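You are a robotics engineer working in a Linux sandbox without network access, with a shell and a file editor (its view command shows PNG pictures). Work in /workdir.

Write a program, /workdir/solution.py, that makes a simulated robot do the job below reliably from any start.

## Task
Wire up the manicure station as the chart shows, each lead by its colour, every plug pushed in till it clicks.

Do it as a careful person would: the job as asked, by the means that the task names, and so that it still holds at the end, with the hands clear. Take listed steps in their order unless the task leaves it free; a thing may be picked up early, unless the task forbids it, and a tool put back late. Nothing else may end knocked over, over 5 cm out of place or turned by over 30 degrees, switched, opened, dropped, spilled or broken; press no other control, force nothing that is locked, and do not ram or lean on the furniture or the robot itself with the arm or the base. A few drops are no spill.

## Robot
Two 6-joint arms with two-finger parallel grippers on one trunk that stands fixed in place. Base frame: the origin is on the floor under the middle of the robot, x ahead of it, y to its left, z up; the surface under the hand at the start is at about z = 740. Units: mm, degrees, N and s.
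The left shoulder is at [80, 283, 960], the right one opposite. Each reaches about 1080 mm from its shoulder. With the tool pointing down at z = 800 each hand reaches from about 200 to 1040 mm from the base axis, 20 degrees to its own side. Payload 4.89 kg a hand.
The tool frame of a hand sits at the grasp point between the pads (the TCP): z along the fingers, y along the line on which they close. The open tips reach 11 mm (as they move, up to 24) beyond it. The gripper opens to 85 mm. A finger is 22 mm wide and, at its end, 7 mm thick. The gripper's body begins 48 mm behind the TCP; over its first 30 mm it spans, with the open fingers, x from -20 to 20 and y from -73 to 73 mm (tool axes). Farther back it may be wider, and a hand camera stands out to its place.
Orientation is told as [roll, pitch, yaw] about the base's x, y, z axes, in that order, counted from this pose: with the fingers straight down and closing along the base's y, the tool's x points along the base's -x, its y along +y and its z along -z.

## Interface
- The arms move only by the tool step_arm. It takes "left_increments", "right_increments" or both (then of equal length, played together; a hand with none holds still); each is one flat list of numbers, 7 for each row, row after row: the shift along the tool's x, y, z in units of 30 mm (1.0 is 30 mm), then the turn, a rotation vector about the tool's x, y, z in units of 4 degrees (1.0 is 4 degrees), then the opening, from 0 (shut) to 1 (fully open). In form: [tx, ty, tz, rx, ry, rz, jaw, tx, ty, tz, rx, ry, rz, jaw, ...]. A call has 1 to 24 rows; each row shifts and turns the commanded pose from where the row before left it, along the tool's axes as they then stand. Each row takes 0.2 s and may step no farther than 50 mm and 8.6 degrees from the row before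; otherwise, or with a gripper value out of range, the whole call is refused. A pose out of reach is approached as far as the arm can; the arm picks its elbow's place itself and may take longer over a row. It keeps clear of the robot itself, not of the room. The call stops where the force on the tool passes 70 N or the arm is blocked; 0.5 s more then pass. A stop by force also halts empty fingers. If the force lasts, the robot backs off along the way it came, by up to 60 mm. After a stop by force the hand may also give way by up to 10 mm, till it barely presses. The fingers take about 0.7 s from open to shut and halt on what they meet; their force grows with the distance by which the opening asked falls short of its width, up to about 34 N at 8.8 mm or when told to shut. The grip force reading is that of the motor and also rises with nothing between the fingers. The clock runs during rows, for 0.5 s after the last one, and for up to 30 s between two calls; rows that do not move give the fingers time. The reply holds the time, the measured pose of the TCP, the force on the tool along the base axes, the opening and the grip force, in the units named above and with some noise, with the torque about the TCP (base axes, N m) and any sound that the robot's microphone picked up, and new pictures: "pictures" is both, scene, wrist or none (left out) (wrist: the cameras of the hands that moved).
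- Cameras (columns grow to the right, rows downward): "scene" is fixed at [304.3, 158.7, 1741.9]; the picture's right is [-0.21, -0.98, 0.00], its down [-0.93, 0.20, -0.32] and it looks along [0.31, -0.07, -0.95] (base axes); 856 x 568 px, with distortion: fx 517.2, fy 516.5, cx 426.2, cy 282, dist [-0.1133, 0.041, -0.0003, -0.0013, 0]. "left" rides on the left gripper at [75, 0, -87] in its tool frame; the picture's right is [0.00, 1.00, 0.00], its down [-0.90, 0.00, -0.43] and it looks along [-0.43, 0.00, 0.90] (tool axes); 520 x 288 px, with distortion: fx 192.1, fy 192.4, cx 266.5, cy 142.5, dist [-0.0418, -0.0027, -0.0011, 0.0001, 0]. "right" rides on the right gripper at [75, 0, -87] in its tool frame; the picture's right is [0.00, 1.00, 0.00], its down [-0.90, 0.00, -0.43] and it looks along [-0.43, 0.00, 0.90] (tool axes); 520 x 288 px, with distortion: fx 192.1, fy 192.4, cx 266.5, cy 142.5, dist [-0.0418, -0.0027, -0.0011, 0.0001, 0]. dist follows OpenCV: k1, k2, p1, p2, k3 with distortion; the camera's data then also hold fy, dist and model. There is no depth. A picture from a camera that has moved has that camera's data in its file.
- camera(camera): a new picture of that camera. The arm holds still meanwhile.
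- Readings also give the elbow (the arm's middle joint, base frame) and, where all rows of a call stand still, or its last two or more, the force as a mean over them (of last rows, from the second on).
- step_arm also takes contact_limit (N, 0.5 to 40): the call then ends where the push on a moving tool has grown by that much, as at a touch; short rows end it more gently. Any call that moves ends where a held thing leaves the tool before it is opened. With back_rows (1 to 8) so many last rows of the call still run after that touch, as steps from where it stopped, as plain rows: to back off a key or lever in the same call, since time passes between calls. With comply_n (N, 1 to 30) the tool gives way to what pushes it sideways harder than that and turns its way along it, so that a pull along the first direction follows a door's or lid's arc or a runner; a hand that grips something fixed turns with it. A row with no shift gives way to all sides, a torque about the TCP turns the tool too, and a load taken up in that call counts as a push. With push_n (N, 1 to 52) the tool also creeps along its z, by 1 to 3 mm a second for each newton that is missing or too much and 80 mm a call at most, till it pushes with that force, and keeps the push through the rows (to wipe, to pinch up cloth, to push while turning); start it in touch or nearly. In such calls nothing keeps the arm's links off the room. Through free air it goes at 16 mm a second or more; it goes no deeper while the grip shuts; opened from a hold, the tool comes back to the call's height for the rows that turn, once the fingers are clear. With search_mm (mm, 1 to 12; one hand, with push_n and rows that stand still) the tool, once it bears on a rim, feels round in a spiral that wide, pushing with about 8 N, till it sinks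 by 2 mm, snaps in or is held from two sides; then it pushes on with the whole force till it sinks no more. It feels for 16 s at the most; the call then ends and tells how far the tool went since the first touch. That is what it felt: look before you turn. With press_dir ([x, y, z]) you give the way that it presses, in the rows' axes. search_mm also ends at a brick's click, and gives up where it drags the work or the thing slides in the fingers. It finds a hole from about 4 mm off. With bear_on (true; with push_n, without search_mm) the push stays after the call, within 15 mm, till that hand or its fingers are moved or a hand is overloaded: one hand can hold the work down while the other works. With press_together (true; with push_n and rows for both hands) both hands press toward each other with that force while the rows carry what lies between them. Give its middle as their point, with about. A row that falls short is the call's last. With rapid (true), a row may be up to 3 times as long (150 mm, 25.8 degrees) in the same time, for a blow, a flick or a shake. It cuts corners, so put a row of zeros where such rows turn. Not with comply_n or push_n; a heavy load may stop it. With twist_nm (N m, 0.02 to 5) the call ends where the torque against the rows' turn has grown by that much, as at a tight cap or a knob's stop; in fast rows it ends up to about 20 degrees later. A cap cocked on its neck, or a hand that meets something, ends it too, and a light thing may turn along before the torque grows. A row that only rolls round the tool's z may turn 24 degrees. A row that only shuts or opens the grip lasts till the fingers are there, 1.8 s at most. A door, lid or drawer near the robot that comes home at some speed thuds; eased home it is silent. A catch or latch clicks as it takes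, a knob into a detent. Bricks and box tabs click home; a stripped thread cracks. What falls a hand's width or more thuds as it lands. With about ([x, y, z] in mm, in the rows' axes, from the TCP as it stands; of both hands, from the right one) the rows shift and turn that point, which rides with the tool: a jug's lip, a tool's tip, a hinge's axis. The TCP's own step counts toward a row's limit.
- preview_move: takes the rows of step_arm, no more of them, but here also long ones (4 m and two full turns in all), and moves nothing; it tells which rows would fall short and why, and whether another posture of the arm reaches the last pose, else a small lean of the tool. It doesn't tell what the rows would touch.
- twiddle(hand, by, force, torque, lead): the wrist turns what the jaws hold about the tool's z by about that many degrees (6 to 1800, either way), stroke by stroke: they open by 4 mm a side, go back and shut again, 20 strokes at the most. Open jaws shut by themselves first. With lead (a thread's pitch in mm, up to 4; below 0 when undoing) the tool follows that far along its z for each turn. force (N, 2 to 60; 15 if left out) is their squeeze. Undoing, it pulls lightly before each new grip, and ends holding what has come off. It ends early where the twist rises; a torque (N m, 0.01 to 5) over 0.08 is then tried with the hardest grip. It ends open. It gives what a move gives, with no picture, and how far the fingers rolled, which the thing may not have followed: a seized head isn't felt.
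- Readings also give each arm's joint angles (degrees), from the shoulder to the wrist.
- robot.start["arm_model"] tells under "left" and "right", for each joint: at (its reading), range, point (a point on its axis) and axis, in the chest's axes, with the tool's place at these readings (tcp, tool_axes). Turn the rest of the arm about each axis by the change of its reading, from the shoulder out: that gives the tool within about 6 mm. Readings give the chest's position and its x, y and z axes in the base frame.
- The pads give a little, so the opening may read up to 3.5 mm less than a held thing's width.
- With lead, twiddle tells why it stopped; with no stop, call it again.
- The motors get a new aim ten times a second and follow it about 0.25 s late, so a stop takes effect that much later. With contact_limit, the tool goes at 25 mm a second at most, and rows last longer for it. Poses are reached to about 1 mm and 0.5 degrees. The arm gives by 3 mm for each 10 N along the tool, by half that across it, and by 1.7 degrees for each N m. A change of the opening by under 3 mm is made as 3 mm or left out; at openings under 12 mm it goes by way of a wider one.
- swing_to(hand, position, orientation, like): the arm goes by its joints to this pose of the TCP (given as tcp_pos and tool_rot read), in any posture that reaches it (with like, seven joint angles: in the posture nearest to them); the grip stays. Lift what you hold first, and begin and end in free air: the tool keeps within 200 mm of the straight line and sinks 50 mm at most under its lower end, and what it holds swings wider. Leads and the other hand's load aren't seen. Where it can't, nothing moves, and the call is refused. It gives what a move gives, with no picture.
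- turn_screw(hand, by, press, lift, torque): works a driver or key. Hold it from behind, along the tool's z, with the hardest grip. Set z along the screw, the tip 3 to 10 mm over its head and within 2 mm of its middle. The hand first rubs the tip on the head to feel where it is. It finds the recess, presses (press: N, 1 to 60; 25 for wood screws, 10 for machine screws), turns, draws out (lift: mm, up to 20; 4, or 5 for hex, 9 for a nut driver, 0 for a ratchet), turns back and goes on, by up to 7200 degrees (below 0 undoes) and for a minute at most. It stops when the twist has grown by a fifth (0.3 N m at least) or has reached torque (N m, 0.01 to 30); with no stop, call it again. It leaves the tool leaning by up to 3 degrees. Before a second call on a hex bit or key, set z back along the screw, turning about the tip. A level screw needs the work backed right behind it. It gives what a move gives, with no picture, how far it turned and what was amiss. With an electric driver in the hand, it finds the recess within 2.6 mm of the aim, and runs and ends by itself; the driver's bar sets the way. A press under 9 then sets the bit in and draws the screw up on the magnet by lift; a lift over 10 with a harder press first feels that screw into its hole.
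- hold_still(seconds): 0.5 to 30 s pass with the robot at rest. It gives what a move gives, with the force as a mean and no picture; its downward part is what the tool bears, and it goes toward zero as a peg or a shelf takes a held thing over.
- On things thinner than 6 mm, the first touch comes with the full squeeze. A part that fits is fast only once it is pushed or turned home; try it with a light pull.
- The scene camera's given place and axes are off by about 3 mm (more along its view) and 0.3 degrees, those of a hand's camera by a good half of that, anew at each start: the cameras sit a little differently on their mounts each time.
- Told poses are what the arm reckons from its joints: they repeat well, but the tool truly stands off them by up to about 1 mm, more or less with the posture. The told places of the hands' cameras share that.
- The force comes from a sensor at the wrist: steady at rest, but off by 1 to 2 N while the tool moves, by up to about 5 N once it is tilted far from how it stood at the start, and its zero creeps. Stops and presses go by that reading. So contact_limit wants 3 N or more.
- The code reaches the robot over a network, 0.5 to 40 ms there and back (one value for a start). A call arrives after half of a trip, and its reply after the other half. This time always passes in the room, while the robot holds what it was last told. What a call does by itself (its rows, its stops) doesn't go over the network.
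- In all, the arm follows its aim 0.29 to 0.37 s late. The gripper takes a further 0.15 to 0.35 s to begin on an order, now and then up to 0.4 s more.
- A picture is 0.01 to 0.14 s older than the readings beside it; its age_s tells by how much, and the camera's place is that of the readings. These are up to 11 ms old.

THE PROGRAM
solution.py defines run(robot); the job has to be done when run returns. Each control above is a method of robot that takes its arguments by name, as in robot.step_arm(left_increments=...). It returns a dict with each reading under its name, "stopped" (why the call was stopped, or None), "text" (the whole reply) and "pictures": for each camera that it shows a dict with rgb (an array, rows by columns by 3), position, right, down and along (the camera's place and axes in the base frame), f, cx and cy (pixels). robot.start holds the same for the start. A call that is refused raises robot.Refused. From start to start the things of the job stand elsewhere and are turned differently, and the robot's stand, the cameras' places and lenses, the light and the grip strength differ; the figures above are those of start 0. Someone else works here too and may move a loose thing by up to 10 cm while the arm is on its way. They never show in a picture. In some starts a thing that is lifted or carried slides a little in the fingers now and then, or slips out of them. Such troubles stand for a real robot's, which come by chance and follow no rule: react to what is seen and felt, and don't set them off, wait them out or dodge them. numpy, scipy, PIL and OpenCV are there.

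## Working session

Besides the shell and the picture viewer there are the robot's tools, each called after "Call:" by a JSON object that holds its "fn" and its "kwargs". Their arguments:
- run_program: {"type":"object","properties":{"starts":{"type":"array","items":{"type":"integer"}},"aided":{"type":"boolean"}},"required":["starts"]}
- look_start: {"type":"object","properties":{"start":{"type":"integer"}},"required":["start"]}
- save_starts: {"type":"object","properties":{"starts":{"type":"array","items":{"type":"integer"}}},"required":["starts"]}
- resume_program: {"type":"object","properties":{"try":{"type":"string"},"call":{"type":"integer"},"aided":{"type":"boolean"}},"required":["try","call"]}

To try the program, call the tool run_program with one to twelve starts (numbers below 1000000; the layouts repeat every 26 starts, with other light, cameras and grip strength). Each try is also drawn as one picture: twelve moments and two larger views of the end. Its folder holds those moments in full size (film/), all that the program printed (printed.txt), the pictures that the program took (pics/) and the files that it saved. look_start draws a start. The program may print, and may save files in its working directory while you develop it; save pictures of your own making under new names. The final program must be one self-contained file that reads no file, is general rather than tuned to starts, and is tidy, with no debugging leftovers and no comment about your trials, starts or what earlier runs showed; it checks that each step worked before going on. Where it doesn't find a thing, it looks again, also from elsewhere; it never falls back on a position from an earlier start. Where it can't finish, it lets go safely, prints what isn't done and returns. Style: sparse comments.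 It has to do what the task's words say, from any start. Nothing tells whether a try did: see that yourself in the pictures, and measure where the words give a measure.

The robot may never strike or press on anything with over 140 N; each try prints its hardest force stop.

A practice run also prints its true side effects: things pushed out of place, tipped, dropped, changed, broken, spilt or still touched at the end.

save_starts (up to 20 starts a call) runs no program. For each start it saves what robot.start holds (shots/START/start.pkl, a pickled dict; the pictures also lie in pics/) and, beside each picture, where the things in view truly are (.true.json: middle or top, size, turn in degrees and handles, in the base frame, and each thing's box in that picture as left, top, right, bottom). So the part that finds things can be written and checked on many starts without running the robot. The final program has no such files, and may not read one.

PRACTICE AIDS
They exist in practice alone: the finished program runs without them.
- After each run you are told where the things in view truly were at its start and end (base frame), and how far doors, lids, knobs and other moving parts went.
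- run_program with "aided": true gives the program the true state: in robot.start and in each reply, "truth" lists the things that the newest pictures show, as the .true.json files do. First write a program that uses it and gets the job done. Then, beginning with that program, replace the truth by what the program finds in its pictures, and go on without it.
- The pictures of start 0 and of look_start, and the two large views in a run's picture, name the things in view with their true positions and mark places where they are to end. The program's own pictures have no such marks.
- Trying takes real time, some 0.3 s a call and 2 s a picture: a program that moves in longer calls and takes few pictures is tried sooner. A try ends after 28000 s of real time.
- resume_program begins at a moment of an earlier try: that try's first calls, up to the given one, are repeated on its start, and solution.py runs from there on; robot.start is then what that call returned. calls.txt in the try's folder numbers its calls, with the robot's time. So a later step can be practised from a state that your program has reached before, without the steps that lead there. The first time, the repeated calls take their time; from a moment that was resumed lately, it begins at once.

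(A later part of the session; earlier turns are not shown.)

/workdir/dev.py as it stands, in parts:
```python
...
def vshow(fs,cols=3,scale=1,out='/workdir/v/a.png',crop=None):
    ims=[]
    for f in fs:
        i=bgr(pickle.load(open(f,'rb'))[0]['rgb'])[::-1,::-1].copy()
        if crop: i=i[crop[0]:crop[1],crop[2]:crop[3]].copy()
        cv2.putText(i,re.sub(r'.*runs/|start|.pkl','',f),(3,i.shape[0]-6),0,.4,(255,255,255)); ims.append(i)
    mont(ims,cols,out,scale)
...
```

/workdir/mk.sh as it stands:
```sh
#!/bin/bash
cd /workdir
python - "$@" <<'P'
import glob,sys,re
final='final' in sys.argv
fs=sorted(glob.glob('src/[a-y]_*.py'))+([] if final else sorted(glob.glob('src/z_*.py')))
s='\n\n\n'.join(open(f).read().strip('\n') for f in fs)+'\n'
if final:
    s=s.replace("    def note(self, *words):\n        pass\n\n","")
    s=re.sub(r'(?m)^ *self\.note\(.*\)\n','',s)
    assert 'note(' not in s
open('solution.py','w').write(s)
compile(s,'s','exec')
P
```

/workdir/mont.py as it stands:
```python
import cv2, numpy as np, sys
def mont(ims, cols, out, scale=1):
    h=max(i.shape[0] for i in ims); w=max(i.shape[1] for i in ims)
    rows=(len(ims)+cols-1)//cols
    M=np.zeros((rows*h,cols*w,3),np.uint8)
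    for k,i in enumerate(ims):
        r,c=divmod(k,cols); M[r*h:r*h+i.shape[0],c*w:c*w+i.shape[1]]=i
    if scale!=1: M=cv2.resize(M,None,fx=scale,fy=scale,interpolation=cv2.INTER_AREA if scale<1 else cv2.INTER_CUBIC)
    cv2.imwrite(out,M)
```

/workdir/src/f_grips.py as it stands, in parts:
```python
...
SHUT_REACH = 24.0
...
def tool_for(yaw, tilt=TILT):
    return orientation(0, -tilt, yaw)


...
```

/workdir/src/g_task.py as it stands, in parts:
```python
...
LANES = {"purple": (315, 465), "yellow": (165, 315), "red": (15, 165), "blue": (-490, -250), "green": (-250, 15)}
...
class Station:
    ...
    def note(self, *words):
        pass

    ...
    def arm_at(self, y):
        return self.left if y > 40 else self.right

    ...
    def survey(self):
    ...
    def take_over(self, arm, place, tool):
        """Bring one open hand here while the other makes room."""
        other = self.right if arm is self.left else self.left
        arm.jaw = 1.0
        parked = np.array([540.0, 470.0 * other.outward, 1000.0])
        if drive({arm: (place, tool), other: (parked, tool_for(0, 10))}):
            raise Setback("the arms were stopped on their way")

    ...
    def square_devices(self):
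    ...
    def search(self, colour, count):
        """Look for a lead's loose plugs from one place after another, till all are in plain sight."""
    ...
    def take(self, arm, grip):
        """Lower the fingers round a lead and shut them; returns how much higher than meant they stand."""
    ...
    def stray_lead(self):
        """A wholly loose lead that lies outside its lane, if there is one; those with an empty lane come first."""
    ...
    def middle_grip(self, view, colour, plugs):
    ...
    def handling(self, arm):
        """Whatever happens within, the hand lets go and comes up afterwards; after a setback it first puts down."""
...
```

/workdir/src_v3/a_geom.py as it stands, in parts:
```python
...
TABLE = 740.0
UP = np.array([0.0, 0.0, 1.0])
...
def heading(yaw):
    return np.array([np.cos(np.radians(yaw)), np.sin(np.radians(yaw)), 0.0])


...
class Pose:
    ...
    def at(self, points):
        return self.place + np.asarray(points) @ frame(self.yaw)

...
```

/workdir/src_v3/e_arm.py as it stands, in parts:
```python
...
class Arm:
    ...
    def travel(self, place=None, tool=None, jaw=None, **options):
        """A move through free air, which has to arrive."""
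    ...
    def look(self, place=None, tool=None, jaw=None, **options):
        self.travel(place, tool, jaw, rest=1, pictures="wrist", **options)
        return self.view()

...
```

View /workdir/v/a.png

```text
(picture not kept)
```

```bash
cd /workdir && ls src && ./mk.sh && cat res.py && sed -n '/def advance/,/def gap/p;/def work/,/^def run/p' src/g_task.py && grep -n "" runs/027_start169/calls.txt | sed -n '122,134p' && grep -n "" runs/026_start163/calls.txt | sed -n '108,120p'
```

```text
a_geom.py
b_devices.py
c_faces.py
d_plugs.py
e_arm.py
f_grips.py
g_task.py
z_debug.py
# verdict per run from the logged truth: last seen pose of each device against its first, plug gaps
from dev import *
import sys
NAME={'curing lamp':'mini curing lamp','ring light':'desk ring light'}
for d in sorted(glob.glob('runs/'+sys.argv[1]),key=lambda d:int(d.split('start')[1])):
    first={};last={};gaps={}
    for f in sorted(glob.glob(d+'/t*.pkl')):
        T=pickle.load(open(f,'rb'))
        for t in T:
            if 'plug' not in t['name'] and 'lead' not in t['name']: first.setdefault(t['name'],t); last[t['name']]=t
    L=open(d+'/log.txt').read()
    mv={k.split()[-1]:(round(np.linalg.norm(np.subtract(last[k]['centre'],first[k]['centre']))),round(wrap(last[k]['yaw']-first[k]['yaw']))) for k in first}
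    yaw={k.split()[-1]:wrap(last[k]['yaw']+90) for k in first if abs(wrap(last[k]['yaw']+90))>2}
    c=Counter(re.findall(r'\] (SETBACK|draw|relay|heard snap|heard thud|heard pop)',L))
    print(d[5:],'DONE' if 'Not done' not in open(d+'/printed.txt').read() else 'FAIL',dict(c),'maxmove',max(mv.items(),key=lambda kv:kv[1][0]),yaw)
    def advance(self, colour, stray):
        """One step with a lead: pull it free, lay it out afresh, or plug one of its ends in."""
        ends = [end for end in WIRING if end.colour == colour and end not in self.seated]
        plugs = self.search(colour, len(ends)) if self.in_vain[colour] < 4 else []
        if not plugs:
            self.relaid[colour] += stray
            self.tug(colour)
        elif stray or (len(ends) == 2 and not lies_neatly(plugs) and self.relaid[colour] < 6):
            self.note("untidy" * (not stray), plugs)
            self.relay(colour, plugs)
        else:
            self.connect(*self.choose(plugs, ends))

    def gap(self, view, end):
    def work(self):
        for _ in range(MOST_ROUNDS):
            subject = None
            try:
                if not self.surveyed:
                    self.survey()
                    self.square_devices()
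                stuck = [end for end in WIRING if end in self.stuck and self.setbacks[end] < 5]
                if len(self.done) == len(WIRING):
                    self.verify()
                    if self.stuck:
                        continue
                    if not self.lamp_home or self.behind_rail(LAMP) or self.setbacks[LAMP] > 1:
                        return
                    subject = LAMP
                    self.carry_lamp(self.lamp_home)
                elif stuck:
                    subject = stuck[0]
                    self.press_home(subject)
                elif len(self.seated) < len(WIRING):
                    subject = self.next_lead()
                    stray = self.stray_lead() if self.anchor(subject) is None else None
                    subject = stray or subject
                    self.advance(subject, stray is not None)
                else:
                    return
            except (Setback, ValueError, cv2.error) as setback:
                print("Setback:", setback)
                self.note("SETBACK", setback)
                self.setbacks[subject] += 1
                self.in_vain[subject] += 2
                if sum(self.setbacks.values()) >= MOST_SETBACKS:
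                    return


def run(robot):
122:122 203.5 s step_arm
123:123 205.5 s step_arm
124:124 206.5 s step_arm
125:125 208.0 s step_arm
126:126 209.2 s step_arm
127:127 210.8 s step_arm
128:128 212.6 s step_arm
129:129 213.4 s step_arm
130:130 215.3 s step_arm
131:131 216.5 s step_arm
132:132 217.9 s step_arm
133:133 218.7 s step_arm
134:134 220.1 s step_arm
108:108 183.8 s step_arm
109:109 185.2 s step_arm
110:110 186.4 s step_arm
111:111 188.1 s step_arm
112:112 189.8 s step_arm
113:113 190.6 s step_arm
114:114 192.4 s step_arm
115:115 193.8 s step_arm
116:116 195.2 s step_arm
117:117 196.0 s step_arm
118:118 197.6 s step_arm
119:119 199.6 s step_arm
120:120 200.5 s step_arm
```

```bash
cd /workdir && cat runs/027_start169/pics/149_left.json | tr -d ' \n' | cut -c1-600; echo; sed -n '100,122p' runs/027_start169/calls.txt | tr '\n' ';'; echo; sed -n '95,122p' runs/026_start163/calls.txt | tr '\n' ';'
cat > src/z_exp.py <<'EOF'
# Practice only: mess the leads up on purpose before the real work begins.
_work = Station.work
def _mess(self):
    rng = np.random.default_rng(int(abs(self.left.tcp[0] * 977 + self.right.picture["f"] * 1e4)) % 2**31)
    self.survey(); self.square_devices()
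    for colour in rng.permutation(list(LANES))[:4]:
        colour = str(colour)
        try:
            self.stray_lead()
            plugs = self.search(colour, 2)
            if not plugs: continue
            middle = np.mean([plug.at([-110, 0, 0]) for plug in plugs], 0)
            arm = self.arm_at(middle[1])
            self.take_over(arm, np.array([min(middle[0], self.rail - 150), middle[1], TABLE + 150]), tool_for(0, 0))
            grip = self.middle_grip(arm.look(), colour, plugs)
            if grip is None: continue
            way = heading(rng.choice([0, 30, -30, 70, -70, 90, -90, 180]))
            goal = np.array([self.rail - rng.uniform(60, 150), middle[1] + rng.uniform(-90, 90), TABLE + SHUT_REACH])
            if way[0] < -0.5: goal[0] = self.rail - 200
            length = rng.uniform(20, 150)
            first = goal - way * length
            first[0] = np.clip(first[0], self.rail - 230, self.rail - 40)
            with self.handling(arm):
                self.take(arm, grip)
                arm.travel(grip.tcp + UP * 120, step=20)
                arm.travel(first + UP * 260, tool_for(rng.uniform(-90, 90), 0), step=20, rest=3)
                arm.travel(first + UP * 220, step=12)
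                arm.travel(goal + UP * rng.uniform(70, 110), step=12)
        except Setback as e:
            self.note("mess failed", e)
    self.stray_lead()
    self.note("MESSED")
    _work(self)
Station.work = _mess
EOF
mv src/z_exp.py z_exp_mess.py
```

```text
{"position":[551.7,226.5,1033.5],"right":[-0.0023,1.0,0.0012],"down":[0.8161,0.0012,0.5779],"along":[0.5779,0.0024,-0.8161],"f":192.1,"cx":266.5,"cy":142.5,"fy":192.4,"dist":[-0.0418,-0.0027,-0.0011,0.0001,0],"model":"radial","age_s":0.052}

100 162.7 s step_arm;101 165.9 s step_arm;102 168.1 s step_arm;103 169.1 s step_arm;104 170.5 s step_arm;105 171.5 s step_arm;106 174.5 s step_arm;107 175.3 s step_arm;108 176.1 s step_arm;109 177.9 s step_arm;110 179.3 s step_arm;111 181.3 s step_arm;112 184.0 s step_arm;113 187.2 s step_arm;114 188.8 s step_arm;115 190.6 s step_arm;116 192.8 s step_arm;117 194.8 s step_arm;118 196.7 s step_arm;119 197.9 s step_arm;120 198.9 s step_arm;121 200.3 s step_arm;122 203.5 s step_arm;
95 161.1 s step_arm;96 162.9 s step_arm;97 164.6 s step_arm;98 166.4 s step_arm;99 168.6 s step_arm;100 170.6 s step_arm;101 172.4 s step_arm;102 173.4 s step_arm;103 174.4 s step_arm;104 175.8 s step_arm;105 179.8 s step_arm;106 181.8 s step_arm;107 182.8 s step_arm;108 183.8 s step_arm;109 185.2 s step_arm;110 186.4 s step_arm;111 188.1 s step_arm;112 189.8 s step_arm;113 190.6 s step_arm;114 192.4 s step_arm;115 193.8 s step_arm;116 195.2 s step_arm;117 196.0 s step_arm;118 197.6 s step_arm;119 199.6 s step_arm;120 200.5 s step_arm;121 201.7 s step_arm;122 203.0 s step_arm;
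```

Call:
{"fn": "resume_program", "kwargs": {"try": "027_start169", "call": 122, "aided": true}}

```text
start 169: the program ran to its end; ended at 770 s after 376 calls; force stops 0; side effects: none; picture: runs/028_start169/film.png
truly, at the start (base frame, mm): purple lead middle [601.0, 110.0, 743.0]; purple plug middle [718.0, 115.0, 746.0], turned -106.0 degrees; purple plug middle [696.0, 40.0, 746.0], turned -107.0 degrees; yellow lead middle [581.0, 158.0, 743.0]; yellow plug middle [653.0, 252.0, 746.0], turned -57.0 degrees; yellow plug middle [696.0, 185.0, 747.0], turned -57.0 degrees; green lead middle [661.0, -201.0, 744.0]; green plug middle [778.0, -188.0, 746.0], turned -104.0 degrees; green plug middle [759.0, -266.0, 746.0], turned -103.0 degrees; red lead middle [661.0, -109.0, 743.0]; red plug middle [759.0, -43.0, 746.0], turned -76.0 degrees; red plug middle [779.0, -121.0, 747.0], turned -76.0 degrees; blue lead middle [626.0, -339.0, 743.0]; blue plug middle [751.0, -311.0, 746.0], turned -96.0 degrees; blue plug middle [743.0, -391.0, 746.0], turned -96.0 degrees; drill unit middle [890.0, -296.0, 770.0], turned -83.0 degrees
truly, at the end (base frame, mm): purple lead middle [733.0, 143.0, 754.0]; purple plug middle [836.0, 248.0, 770.0], turned -89.0 degrees; purple plug middle [837.0, 47.0, 770.0], turned -90.0 degrees; yellow lead middle [728.0, 71.0, 753.0]; yellow plug middle [837.0, 144.0, 770.0], turned -90.0 degrees; yellow plug middle [837.0, 7.0, 770.0], turned -90.0 degrees; green lead middle [727.0, -99.0, 753.0]; green plug middle [837.0, -33.0, 770.0], turned -90.0 degrees; green plug middle [835.0, -169.0, 770.0], turned -90.0 degrees; red lead middle [732.0, -171.0, 754.0]; red plug middle [837.0, -73.0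, 770.0], turned -90.0 degrees; red plug middle [836.0, -260.0, 770.0], turned -92.0 degrees; blue lead middle [727.0, -372.0, 754.0]; blue plug middle [846.0, -317.0, 770.0], turned -90.0 degrees; blue plug middle [847.0, -425.0, 770.0], turned -90.0 degrees; mini curing lamp middle [905.0, 295.0, 778.0], turned -89.0 degrees
Setback: the fingers missed the lead
Setback: the fingers missed the lead
Setback: something lies under the fingers
setbacks 3 draws 2 calls 376 sim 770.2 real 873
```

Call:
{"fn": "resume_program", "kwargs": {"try": "026_start163", "call": 105, "aided": true}}

```text
start 163: the program ran to its end; ended at 676 s after 335 calls; force stops 0; side effects: none; picture: runs/029_start163/film.png
truly, at the start (base frame, mm): purple lead middle [700.0, 206.0, 743.0]; purple plug middle [818.0, 200.0, 746.0], turned -113.0 degrees; purple plug middle [787.0, 126.0, 746.0], turned -113.0 degrees; yellow lead middle [722.0, 329.0, 743.0]; yellow plug middle [838.0, 353.0, 746.0], turned -98.0 degrees; yellow plug middle [827.0, 274.0, 746.0], turned -98.0 degrees; green lead middle [733.0, -84.0, 744.0]; green plug middle [851.0, -81.0, 746.0], turned -108.0 degrees; green plug middle [826.0, -157.0, 746.0], turned -107.0 degrees; red lead middle [709.0, -37.0, 743.0]; red plug middle [785.0, 45.0, 746.0], turned -63.0 degrees; red plug middle [831.0, -19.0, 747.0], turned -68.0 degrees; blue lead middle [640.0, -332.0, 743.0]; blue plug middle [729.0, -241.0, 746.0], turned -63.0 degrees; blue plug middle [766.0, -312.0, 746.0], turned -63.0 degrees
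truly, at the end (base frame, mm): purple lead middle [782.0, 190.0, 754.0]; purple plug middle [886.0, 290.0, 770.0], turned -89.0 degrees; purple plug middle [887.0, 100.0, 770.0], turned -90.0 degrees; yellow lead middle [778.0, 122.0, 753.0]; yellow plug middle [886.0, 195.0, 770.0], turned -90.0 degrees; yellow plug middle [887.0, 60.0, 769.0], turned -90.0 degrees; green lead middle [798.0, -49.0, 757.0]; green plug middle [887.0, 20.0, 770.0], turned 91.0 degrees; green plug middle [885.0, -117.0, 770.0], turned 90.0 degrees; red lead middle [781.0, -121.0, 755.0]; red plug middle [885.0, -20.0, 770.0], turned -89.0 degrees; red plug middle [885.0, -217.0, 770.0], turned -90.0 degrees; blue lead middle [777.0, -330.0, 754.0]; blue plug middle [896.0, -273.0, 770.0], turned -90.0 degrees; blue plug middle [897.0, -380.0, 770.0], turned -90.0 degrees
setbacks 0 draws 0 calls 335 sim 676.0 real 807
```

```bash
cd /workdir
for d in 028_start169 029_start163; do echo == $d; grep -E "SETBACK|relay|tug|draw|untidy|job|loose|down|shut" runs/$d/log.txt | cut -c1-170 | head -48; done
```

```text
== 028_start169
[6 t221] loose blue [<731.7,-389.4 -6.2 s0.88>, <740.0,-309.7 -4.7 s0.84>]
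[6 t221] job <731.7,-389.4 -6.2 s0.88> blue foot pedal SIGNAL
[14 t231] down 30 [ 0.2 -0.   0.1] [0.4 0.1 0.7]
[15 t232] shut 13.2
[31 t253] loose blue [<743.0,-311.4 20.5 s0.86>]
[31 t253] job <743.0,-311.4 20.5 s0.86> blue drill unit PEDAL
[38 t262] down 30 [-0.3 -0.7 -0.7] [0.4 0.1 0.3]
[39 t264] shut 12.8
[58 t290] loose green [<780.3,-176.6 -78.3 s0.72>, <771.2,-158.6 -98.6 s0.71>]
[58 t290] untidy [<780.3,-176.6 -78.3 s0.72>, <771.2,-158.6 -98.6 s0.71>]
[67 t302] tug green
[68 t305] draw green [792.3 -91.  764.6] -90 [ 655.3 -149.6  764.6] -90 20
[71 t309] down 20 [ 0.9 -0.1  0.3] [0.5 0.9 0.3]
[72 t310] shut 2.9
[83 t331] loose green [<684.4,-231.9 -80.3 s0.88>, <656.8,-220.7 -91.3 s0.87>]
[83 t331] untidy [<684.4,-231.9 -80.3 s0.88>, <656.8,-220.7 -91.3 s0.87>]
[85 t334] relay green [686.2 -48.3 764.6] -78
[89 t340] down 15 [-0.1  0.3  0.1] [-0.6  0.7  0.7]
[90 t341] shut 0.0
[93 t345] SETBACK the fingers missed the lead
[96 t351] loose green [<685.6,-240.0 -80.7 s0.85>, <657.4,-220.9 -91.3 s0.84>]
[96 t351] untidy [<685.6,-240.0 -80.7 s0.85>, <657.4,-220.9 -91.3 s0.84>]
[98 t353] relay green [684.8 -61.6 764.6] -84
[102 t360] down 15 [-0.3  0.   0.1] [0.1 0.4 0.5]
[103 t361] shut 0.0
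[106 t365] SETBACK the fingers missed the lead
[113 t376] tug green
[114 t379] draw green [ 688.3 -248.4  764.6] -75 [706.8 -80.2 764.6] -75 34
[119 t384] down 34 [ 0.2 -1.  -0.1] [0.2 0.9 0.9]
[120 t386] shut 13.2
[131 t407] loose green [<650.9,-131.6 -79.3 s0.88>, <708.5,-87.2 -42.7 s0.85>]
[131 t407] untidy [<650.9,-131.6 -79.3 s0.88>, <708.5,-87.2 -42.7 s0.85>]
[133 t409] relay green [588.1  49.5 764.6] -64
[137 t415] down 15 [-0.4  0.   3.5] [-0.2  0.5  1.5]
[140 t418] SETBACK something lies under the fingers
[143 t426] loose green [<638.4,-131.6 -75.9 s0.87>, <717.1,-96.6 -40.8 s0.83>]
[143 t426] untidy [<638.4,-131.6 -75.9 s0.87>, <717.1,-96.6 -40.8 s0.83>]
[145 t428] relay green [579.5  29.2 764.6] 69
[148 t434] down 15 [-0.2 -0.7 -0.1] [-0.1  1.3  0.8]
[149 t435] shut 3.3
[164 t462] loose green [<758.3,-147.1 -11.9 s0.82>, <739.7,-182.1 -4.7 s0.79>]
[164 t462] job <758.3,-147.1 -11.9 s0.82> green power hub SHAKER
[172 t474] down 30 [-0.2 -0.2  0.1] [ 0.4 -0.1  0.6]
[173 t475] shut 12.8
[189 t494] loose green [<749.3,-181.2 -46.5 s0.80>]
[189 t494] job <749.3,-181.2 -46.5 s0.80> green polish shaker POWER
[197 t505] down 30 [-0.   0.3  0.2] [ 1.3  0.2 -0.6]
[198 t507] shut 13.2
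== 029_start163
[6 t197] loose blue [<718.3,-245.5 27.9 s0.85>, <755.3,-316.4 25.9 s0.77>]
[6 t197] job <755.3,-316.4 25.9 s0.77> blue foot pedal SIGNAL
[12 t205] down 30 [-0.1 -0.3  0.4] [-1.7 -1.1 -0.9]
[13 t207] shut 12.9
[32 t229] loose blue [<723.2,-245.9 55.7 s0.81>]
[32 t229] job <723.2,-245.9 55.7 s0.81> blue drill unit PEDAL
[39 t239] down 30 [-0.2 -0.2  0.1] [-1.1 -1.3 -0.1]
[40 t241] shut 12.9
[61 t268] loose green [<856.8,-63.4 -16.7 s0.76>, <841.4,-124.3 -67.8 s0.73>]
[61 t268] job <856.8,-63.4 -16.7 s0.76> green power hub SHAKER
[68 t278] down 30 [0.5 0.5 0.5] [-1.2 -0.7 -1.2]
[69 t279] shut 13.2
[85 t298] loose green [<832.5,-53.2 -89.5 s0.76>]
[85 t298] job <832.5,-53.2 -89.5 s0.76> green polish shaker POWER
[93 t309] down 30 [-0.5  0.4 -0. ] [-0.7 -1.1 -2.1]
[94 t310] shut 12.9
[128 t357] loose red [<813.4,166.0 24.9 s0.83>, <779.8,155.1 -175.6 s0.80>]
[128 t357] untidy [<813.4,166.0 24.9 s0.83>, <779.8,155.1 -175.6 s0.80>]
[130 t359] relay red [649.7 167.4 764.6] 9
[135 t366] down 15 [-0.6 -0.2  0.3] [0.3 1.6 0.2]
[136 t367] shut 3.1
[152 t398] loose red [<712.6,222.1 46.8 s0.81>, <813.1,115.5 10.5 s0.73>]
[154 t400] relay red [629.7  51.  764.6] -31
[158 t406] down 15 [ 0.2 -0.4  0.5] [0.4 0.6 0.1]
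[159 t407] shut 3.1
[173 t436] loose red [<790.2,81.7 -3.0 s0.76>, <810.4,156.4 0.3 s0.76>]
[173 t436] job <790.2,81.7 -3.0 s0.76> red drill unit POWER
[181 t450] down 30 [ 0.3  0.2 -0.2] [ 0.3 -1.2 -1.1]
[182 t451] shut 12.9
[197 t472] loose red [<797.6,65.3 67.3 s0.76>]
[197 t472] job <797.6,65.3 67.3 s0.76> red power hub DRILL
[203 t482] down 30 [-0.  -0.  -0.9] [-0.4 -0.6  0.7]
[204 t483] shut 12.9
[223 t509] loose yellow [<788.2,321.4 2.1 s0.75>, <802.2,252.7 2.6 s0.74>]
[223 t509] job <802.2,252.7 2.6 s0.74> yellow power hub LIGHT
[230 t520] down 30 [ 0.5 -0.1  0.7] [ 0.8  0.8 -0.8]
[231 t522] shut 12.9
[247 t543] loose yellow [<794.2,311.5 60.5 s0.73>]
[247 t543] job <794.2,311.5 60.5 s0.73> yellow ring light POWER
[253 t554] down 30 [ 0.1 -0.1  0.3] [-0.1  1.2 -0.5]
[254 t555] shut 13.2
[271 t580] loose purple [<788.0,469.0 -0.5 s0.80>, <803.2,400.3 1.0 s0.77>]
[271 t580] job <803.2,400.3 1.0 s0.77> purple power hub LAMP
[277 t592] down 30 [ 0.1 -0.1 -0. ] [ 0.5  1.  -0.4]
[278 t593] shut 13.2
[296 t618] loose purple [<792.3,381.1 71.4 s0.76>]
[296 t618] job <792.3,381.1 71.4 s0.76> purple curing lamp POWER
[303 t631] down 30 [-0.4 -0.1 -0.1] [ 0.  2. -1.]
```

```bash
cd /workdir && ls runs/028_start169/v*.pkl | xargs -n1 basename | sed 's/.pkl//' | tr '\n' ' ' | cut -c1-700; python3 - <<'EOF'
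from dev import *
d='runs/028_start169/'
vshow([glob.glob(d+f'v{n:03d}_*.pkl')[-1] for n in (65,83,85,96,98,111,131,133,164)])
EOF
```

```text
v001_left v001_right v002_left v002_right v003_left v003_right v004_left v004_right v006_right v009_right v010_right v019_right v031_right v033_right v034_right v043_right v056_left v056_right v058_right v060_right v062_right v064_right v067_right v080_left v080_right v083_right v085_right v094_left v094_right v096_right v098_right v107_left v107_right v109_right v111_right v113_right v128_left v128_right v131_right v133_right v141_left v141_right v143_right v145_right v162_left v162_right v164_right v166_right v167_right v177_right v189_right v191_right v192_right v203_right v212_left v212_right v215_left v217_right v219_right v229_right v242_right v244_right v245_right v254_right v266_leftTraceback (most recent call last):
  File "<stdin>", line 3, in <module>
IndexError: list index out of range
```

View /workdir/v/a.png

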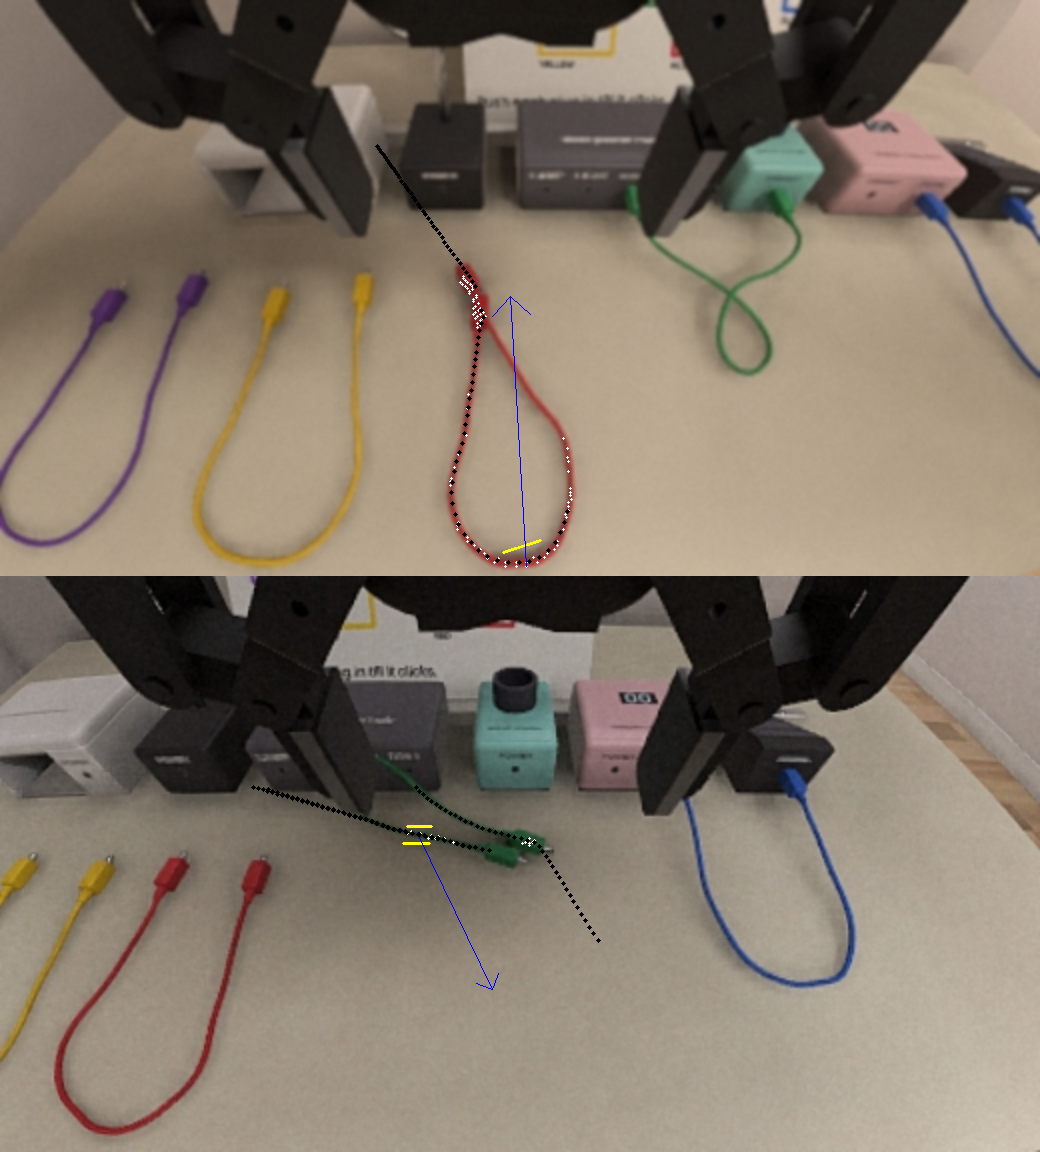

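```bash
cd /workdir && cat > vs.py <<'EOF'
from dev import *
d=glob.glob('runs/'+sys.argv[1])[0]+'/'
vshow([glob.glob(d+f'v{int(n.rstrip("lr")):03d}_{n[-1] if n[-1] in "lr" else ""}*.pkl')[-1] for n in sys.argv[2:]])
EOF
python3 vs.py 028_start169 64 83 85 96 98 111 131 133 164
```

```text
(no output)
```

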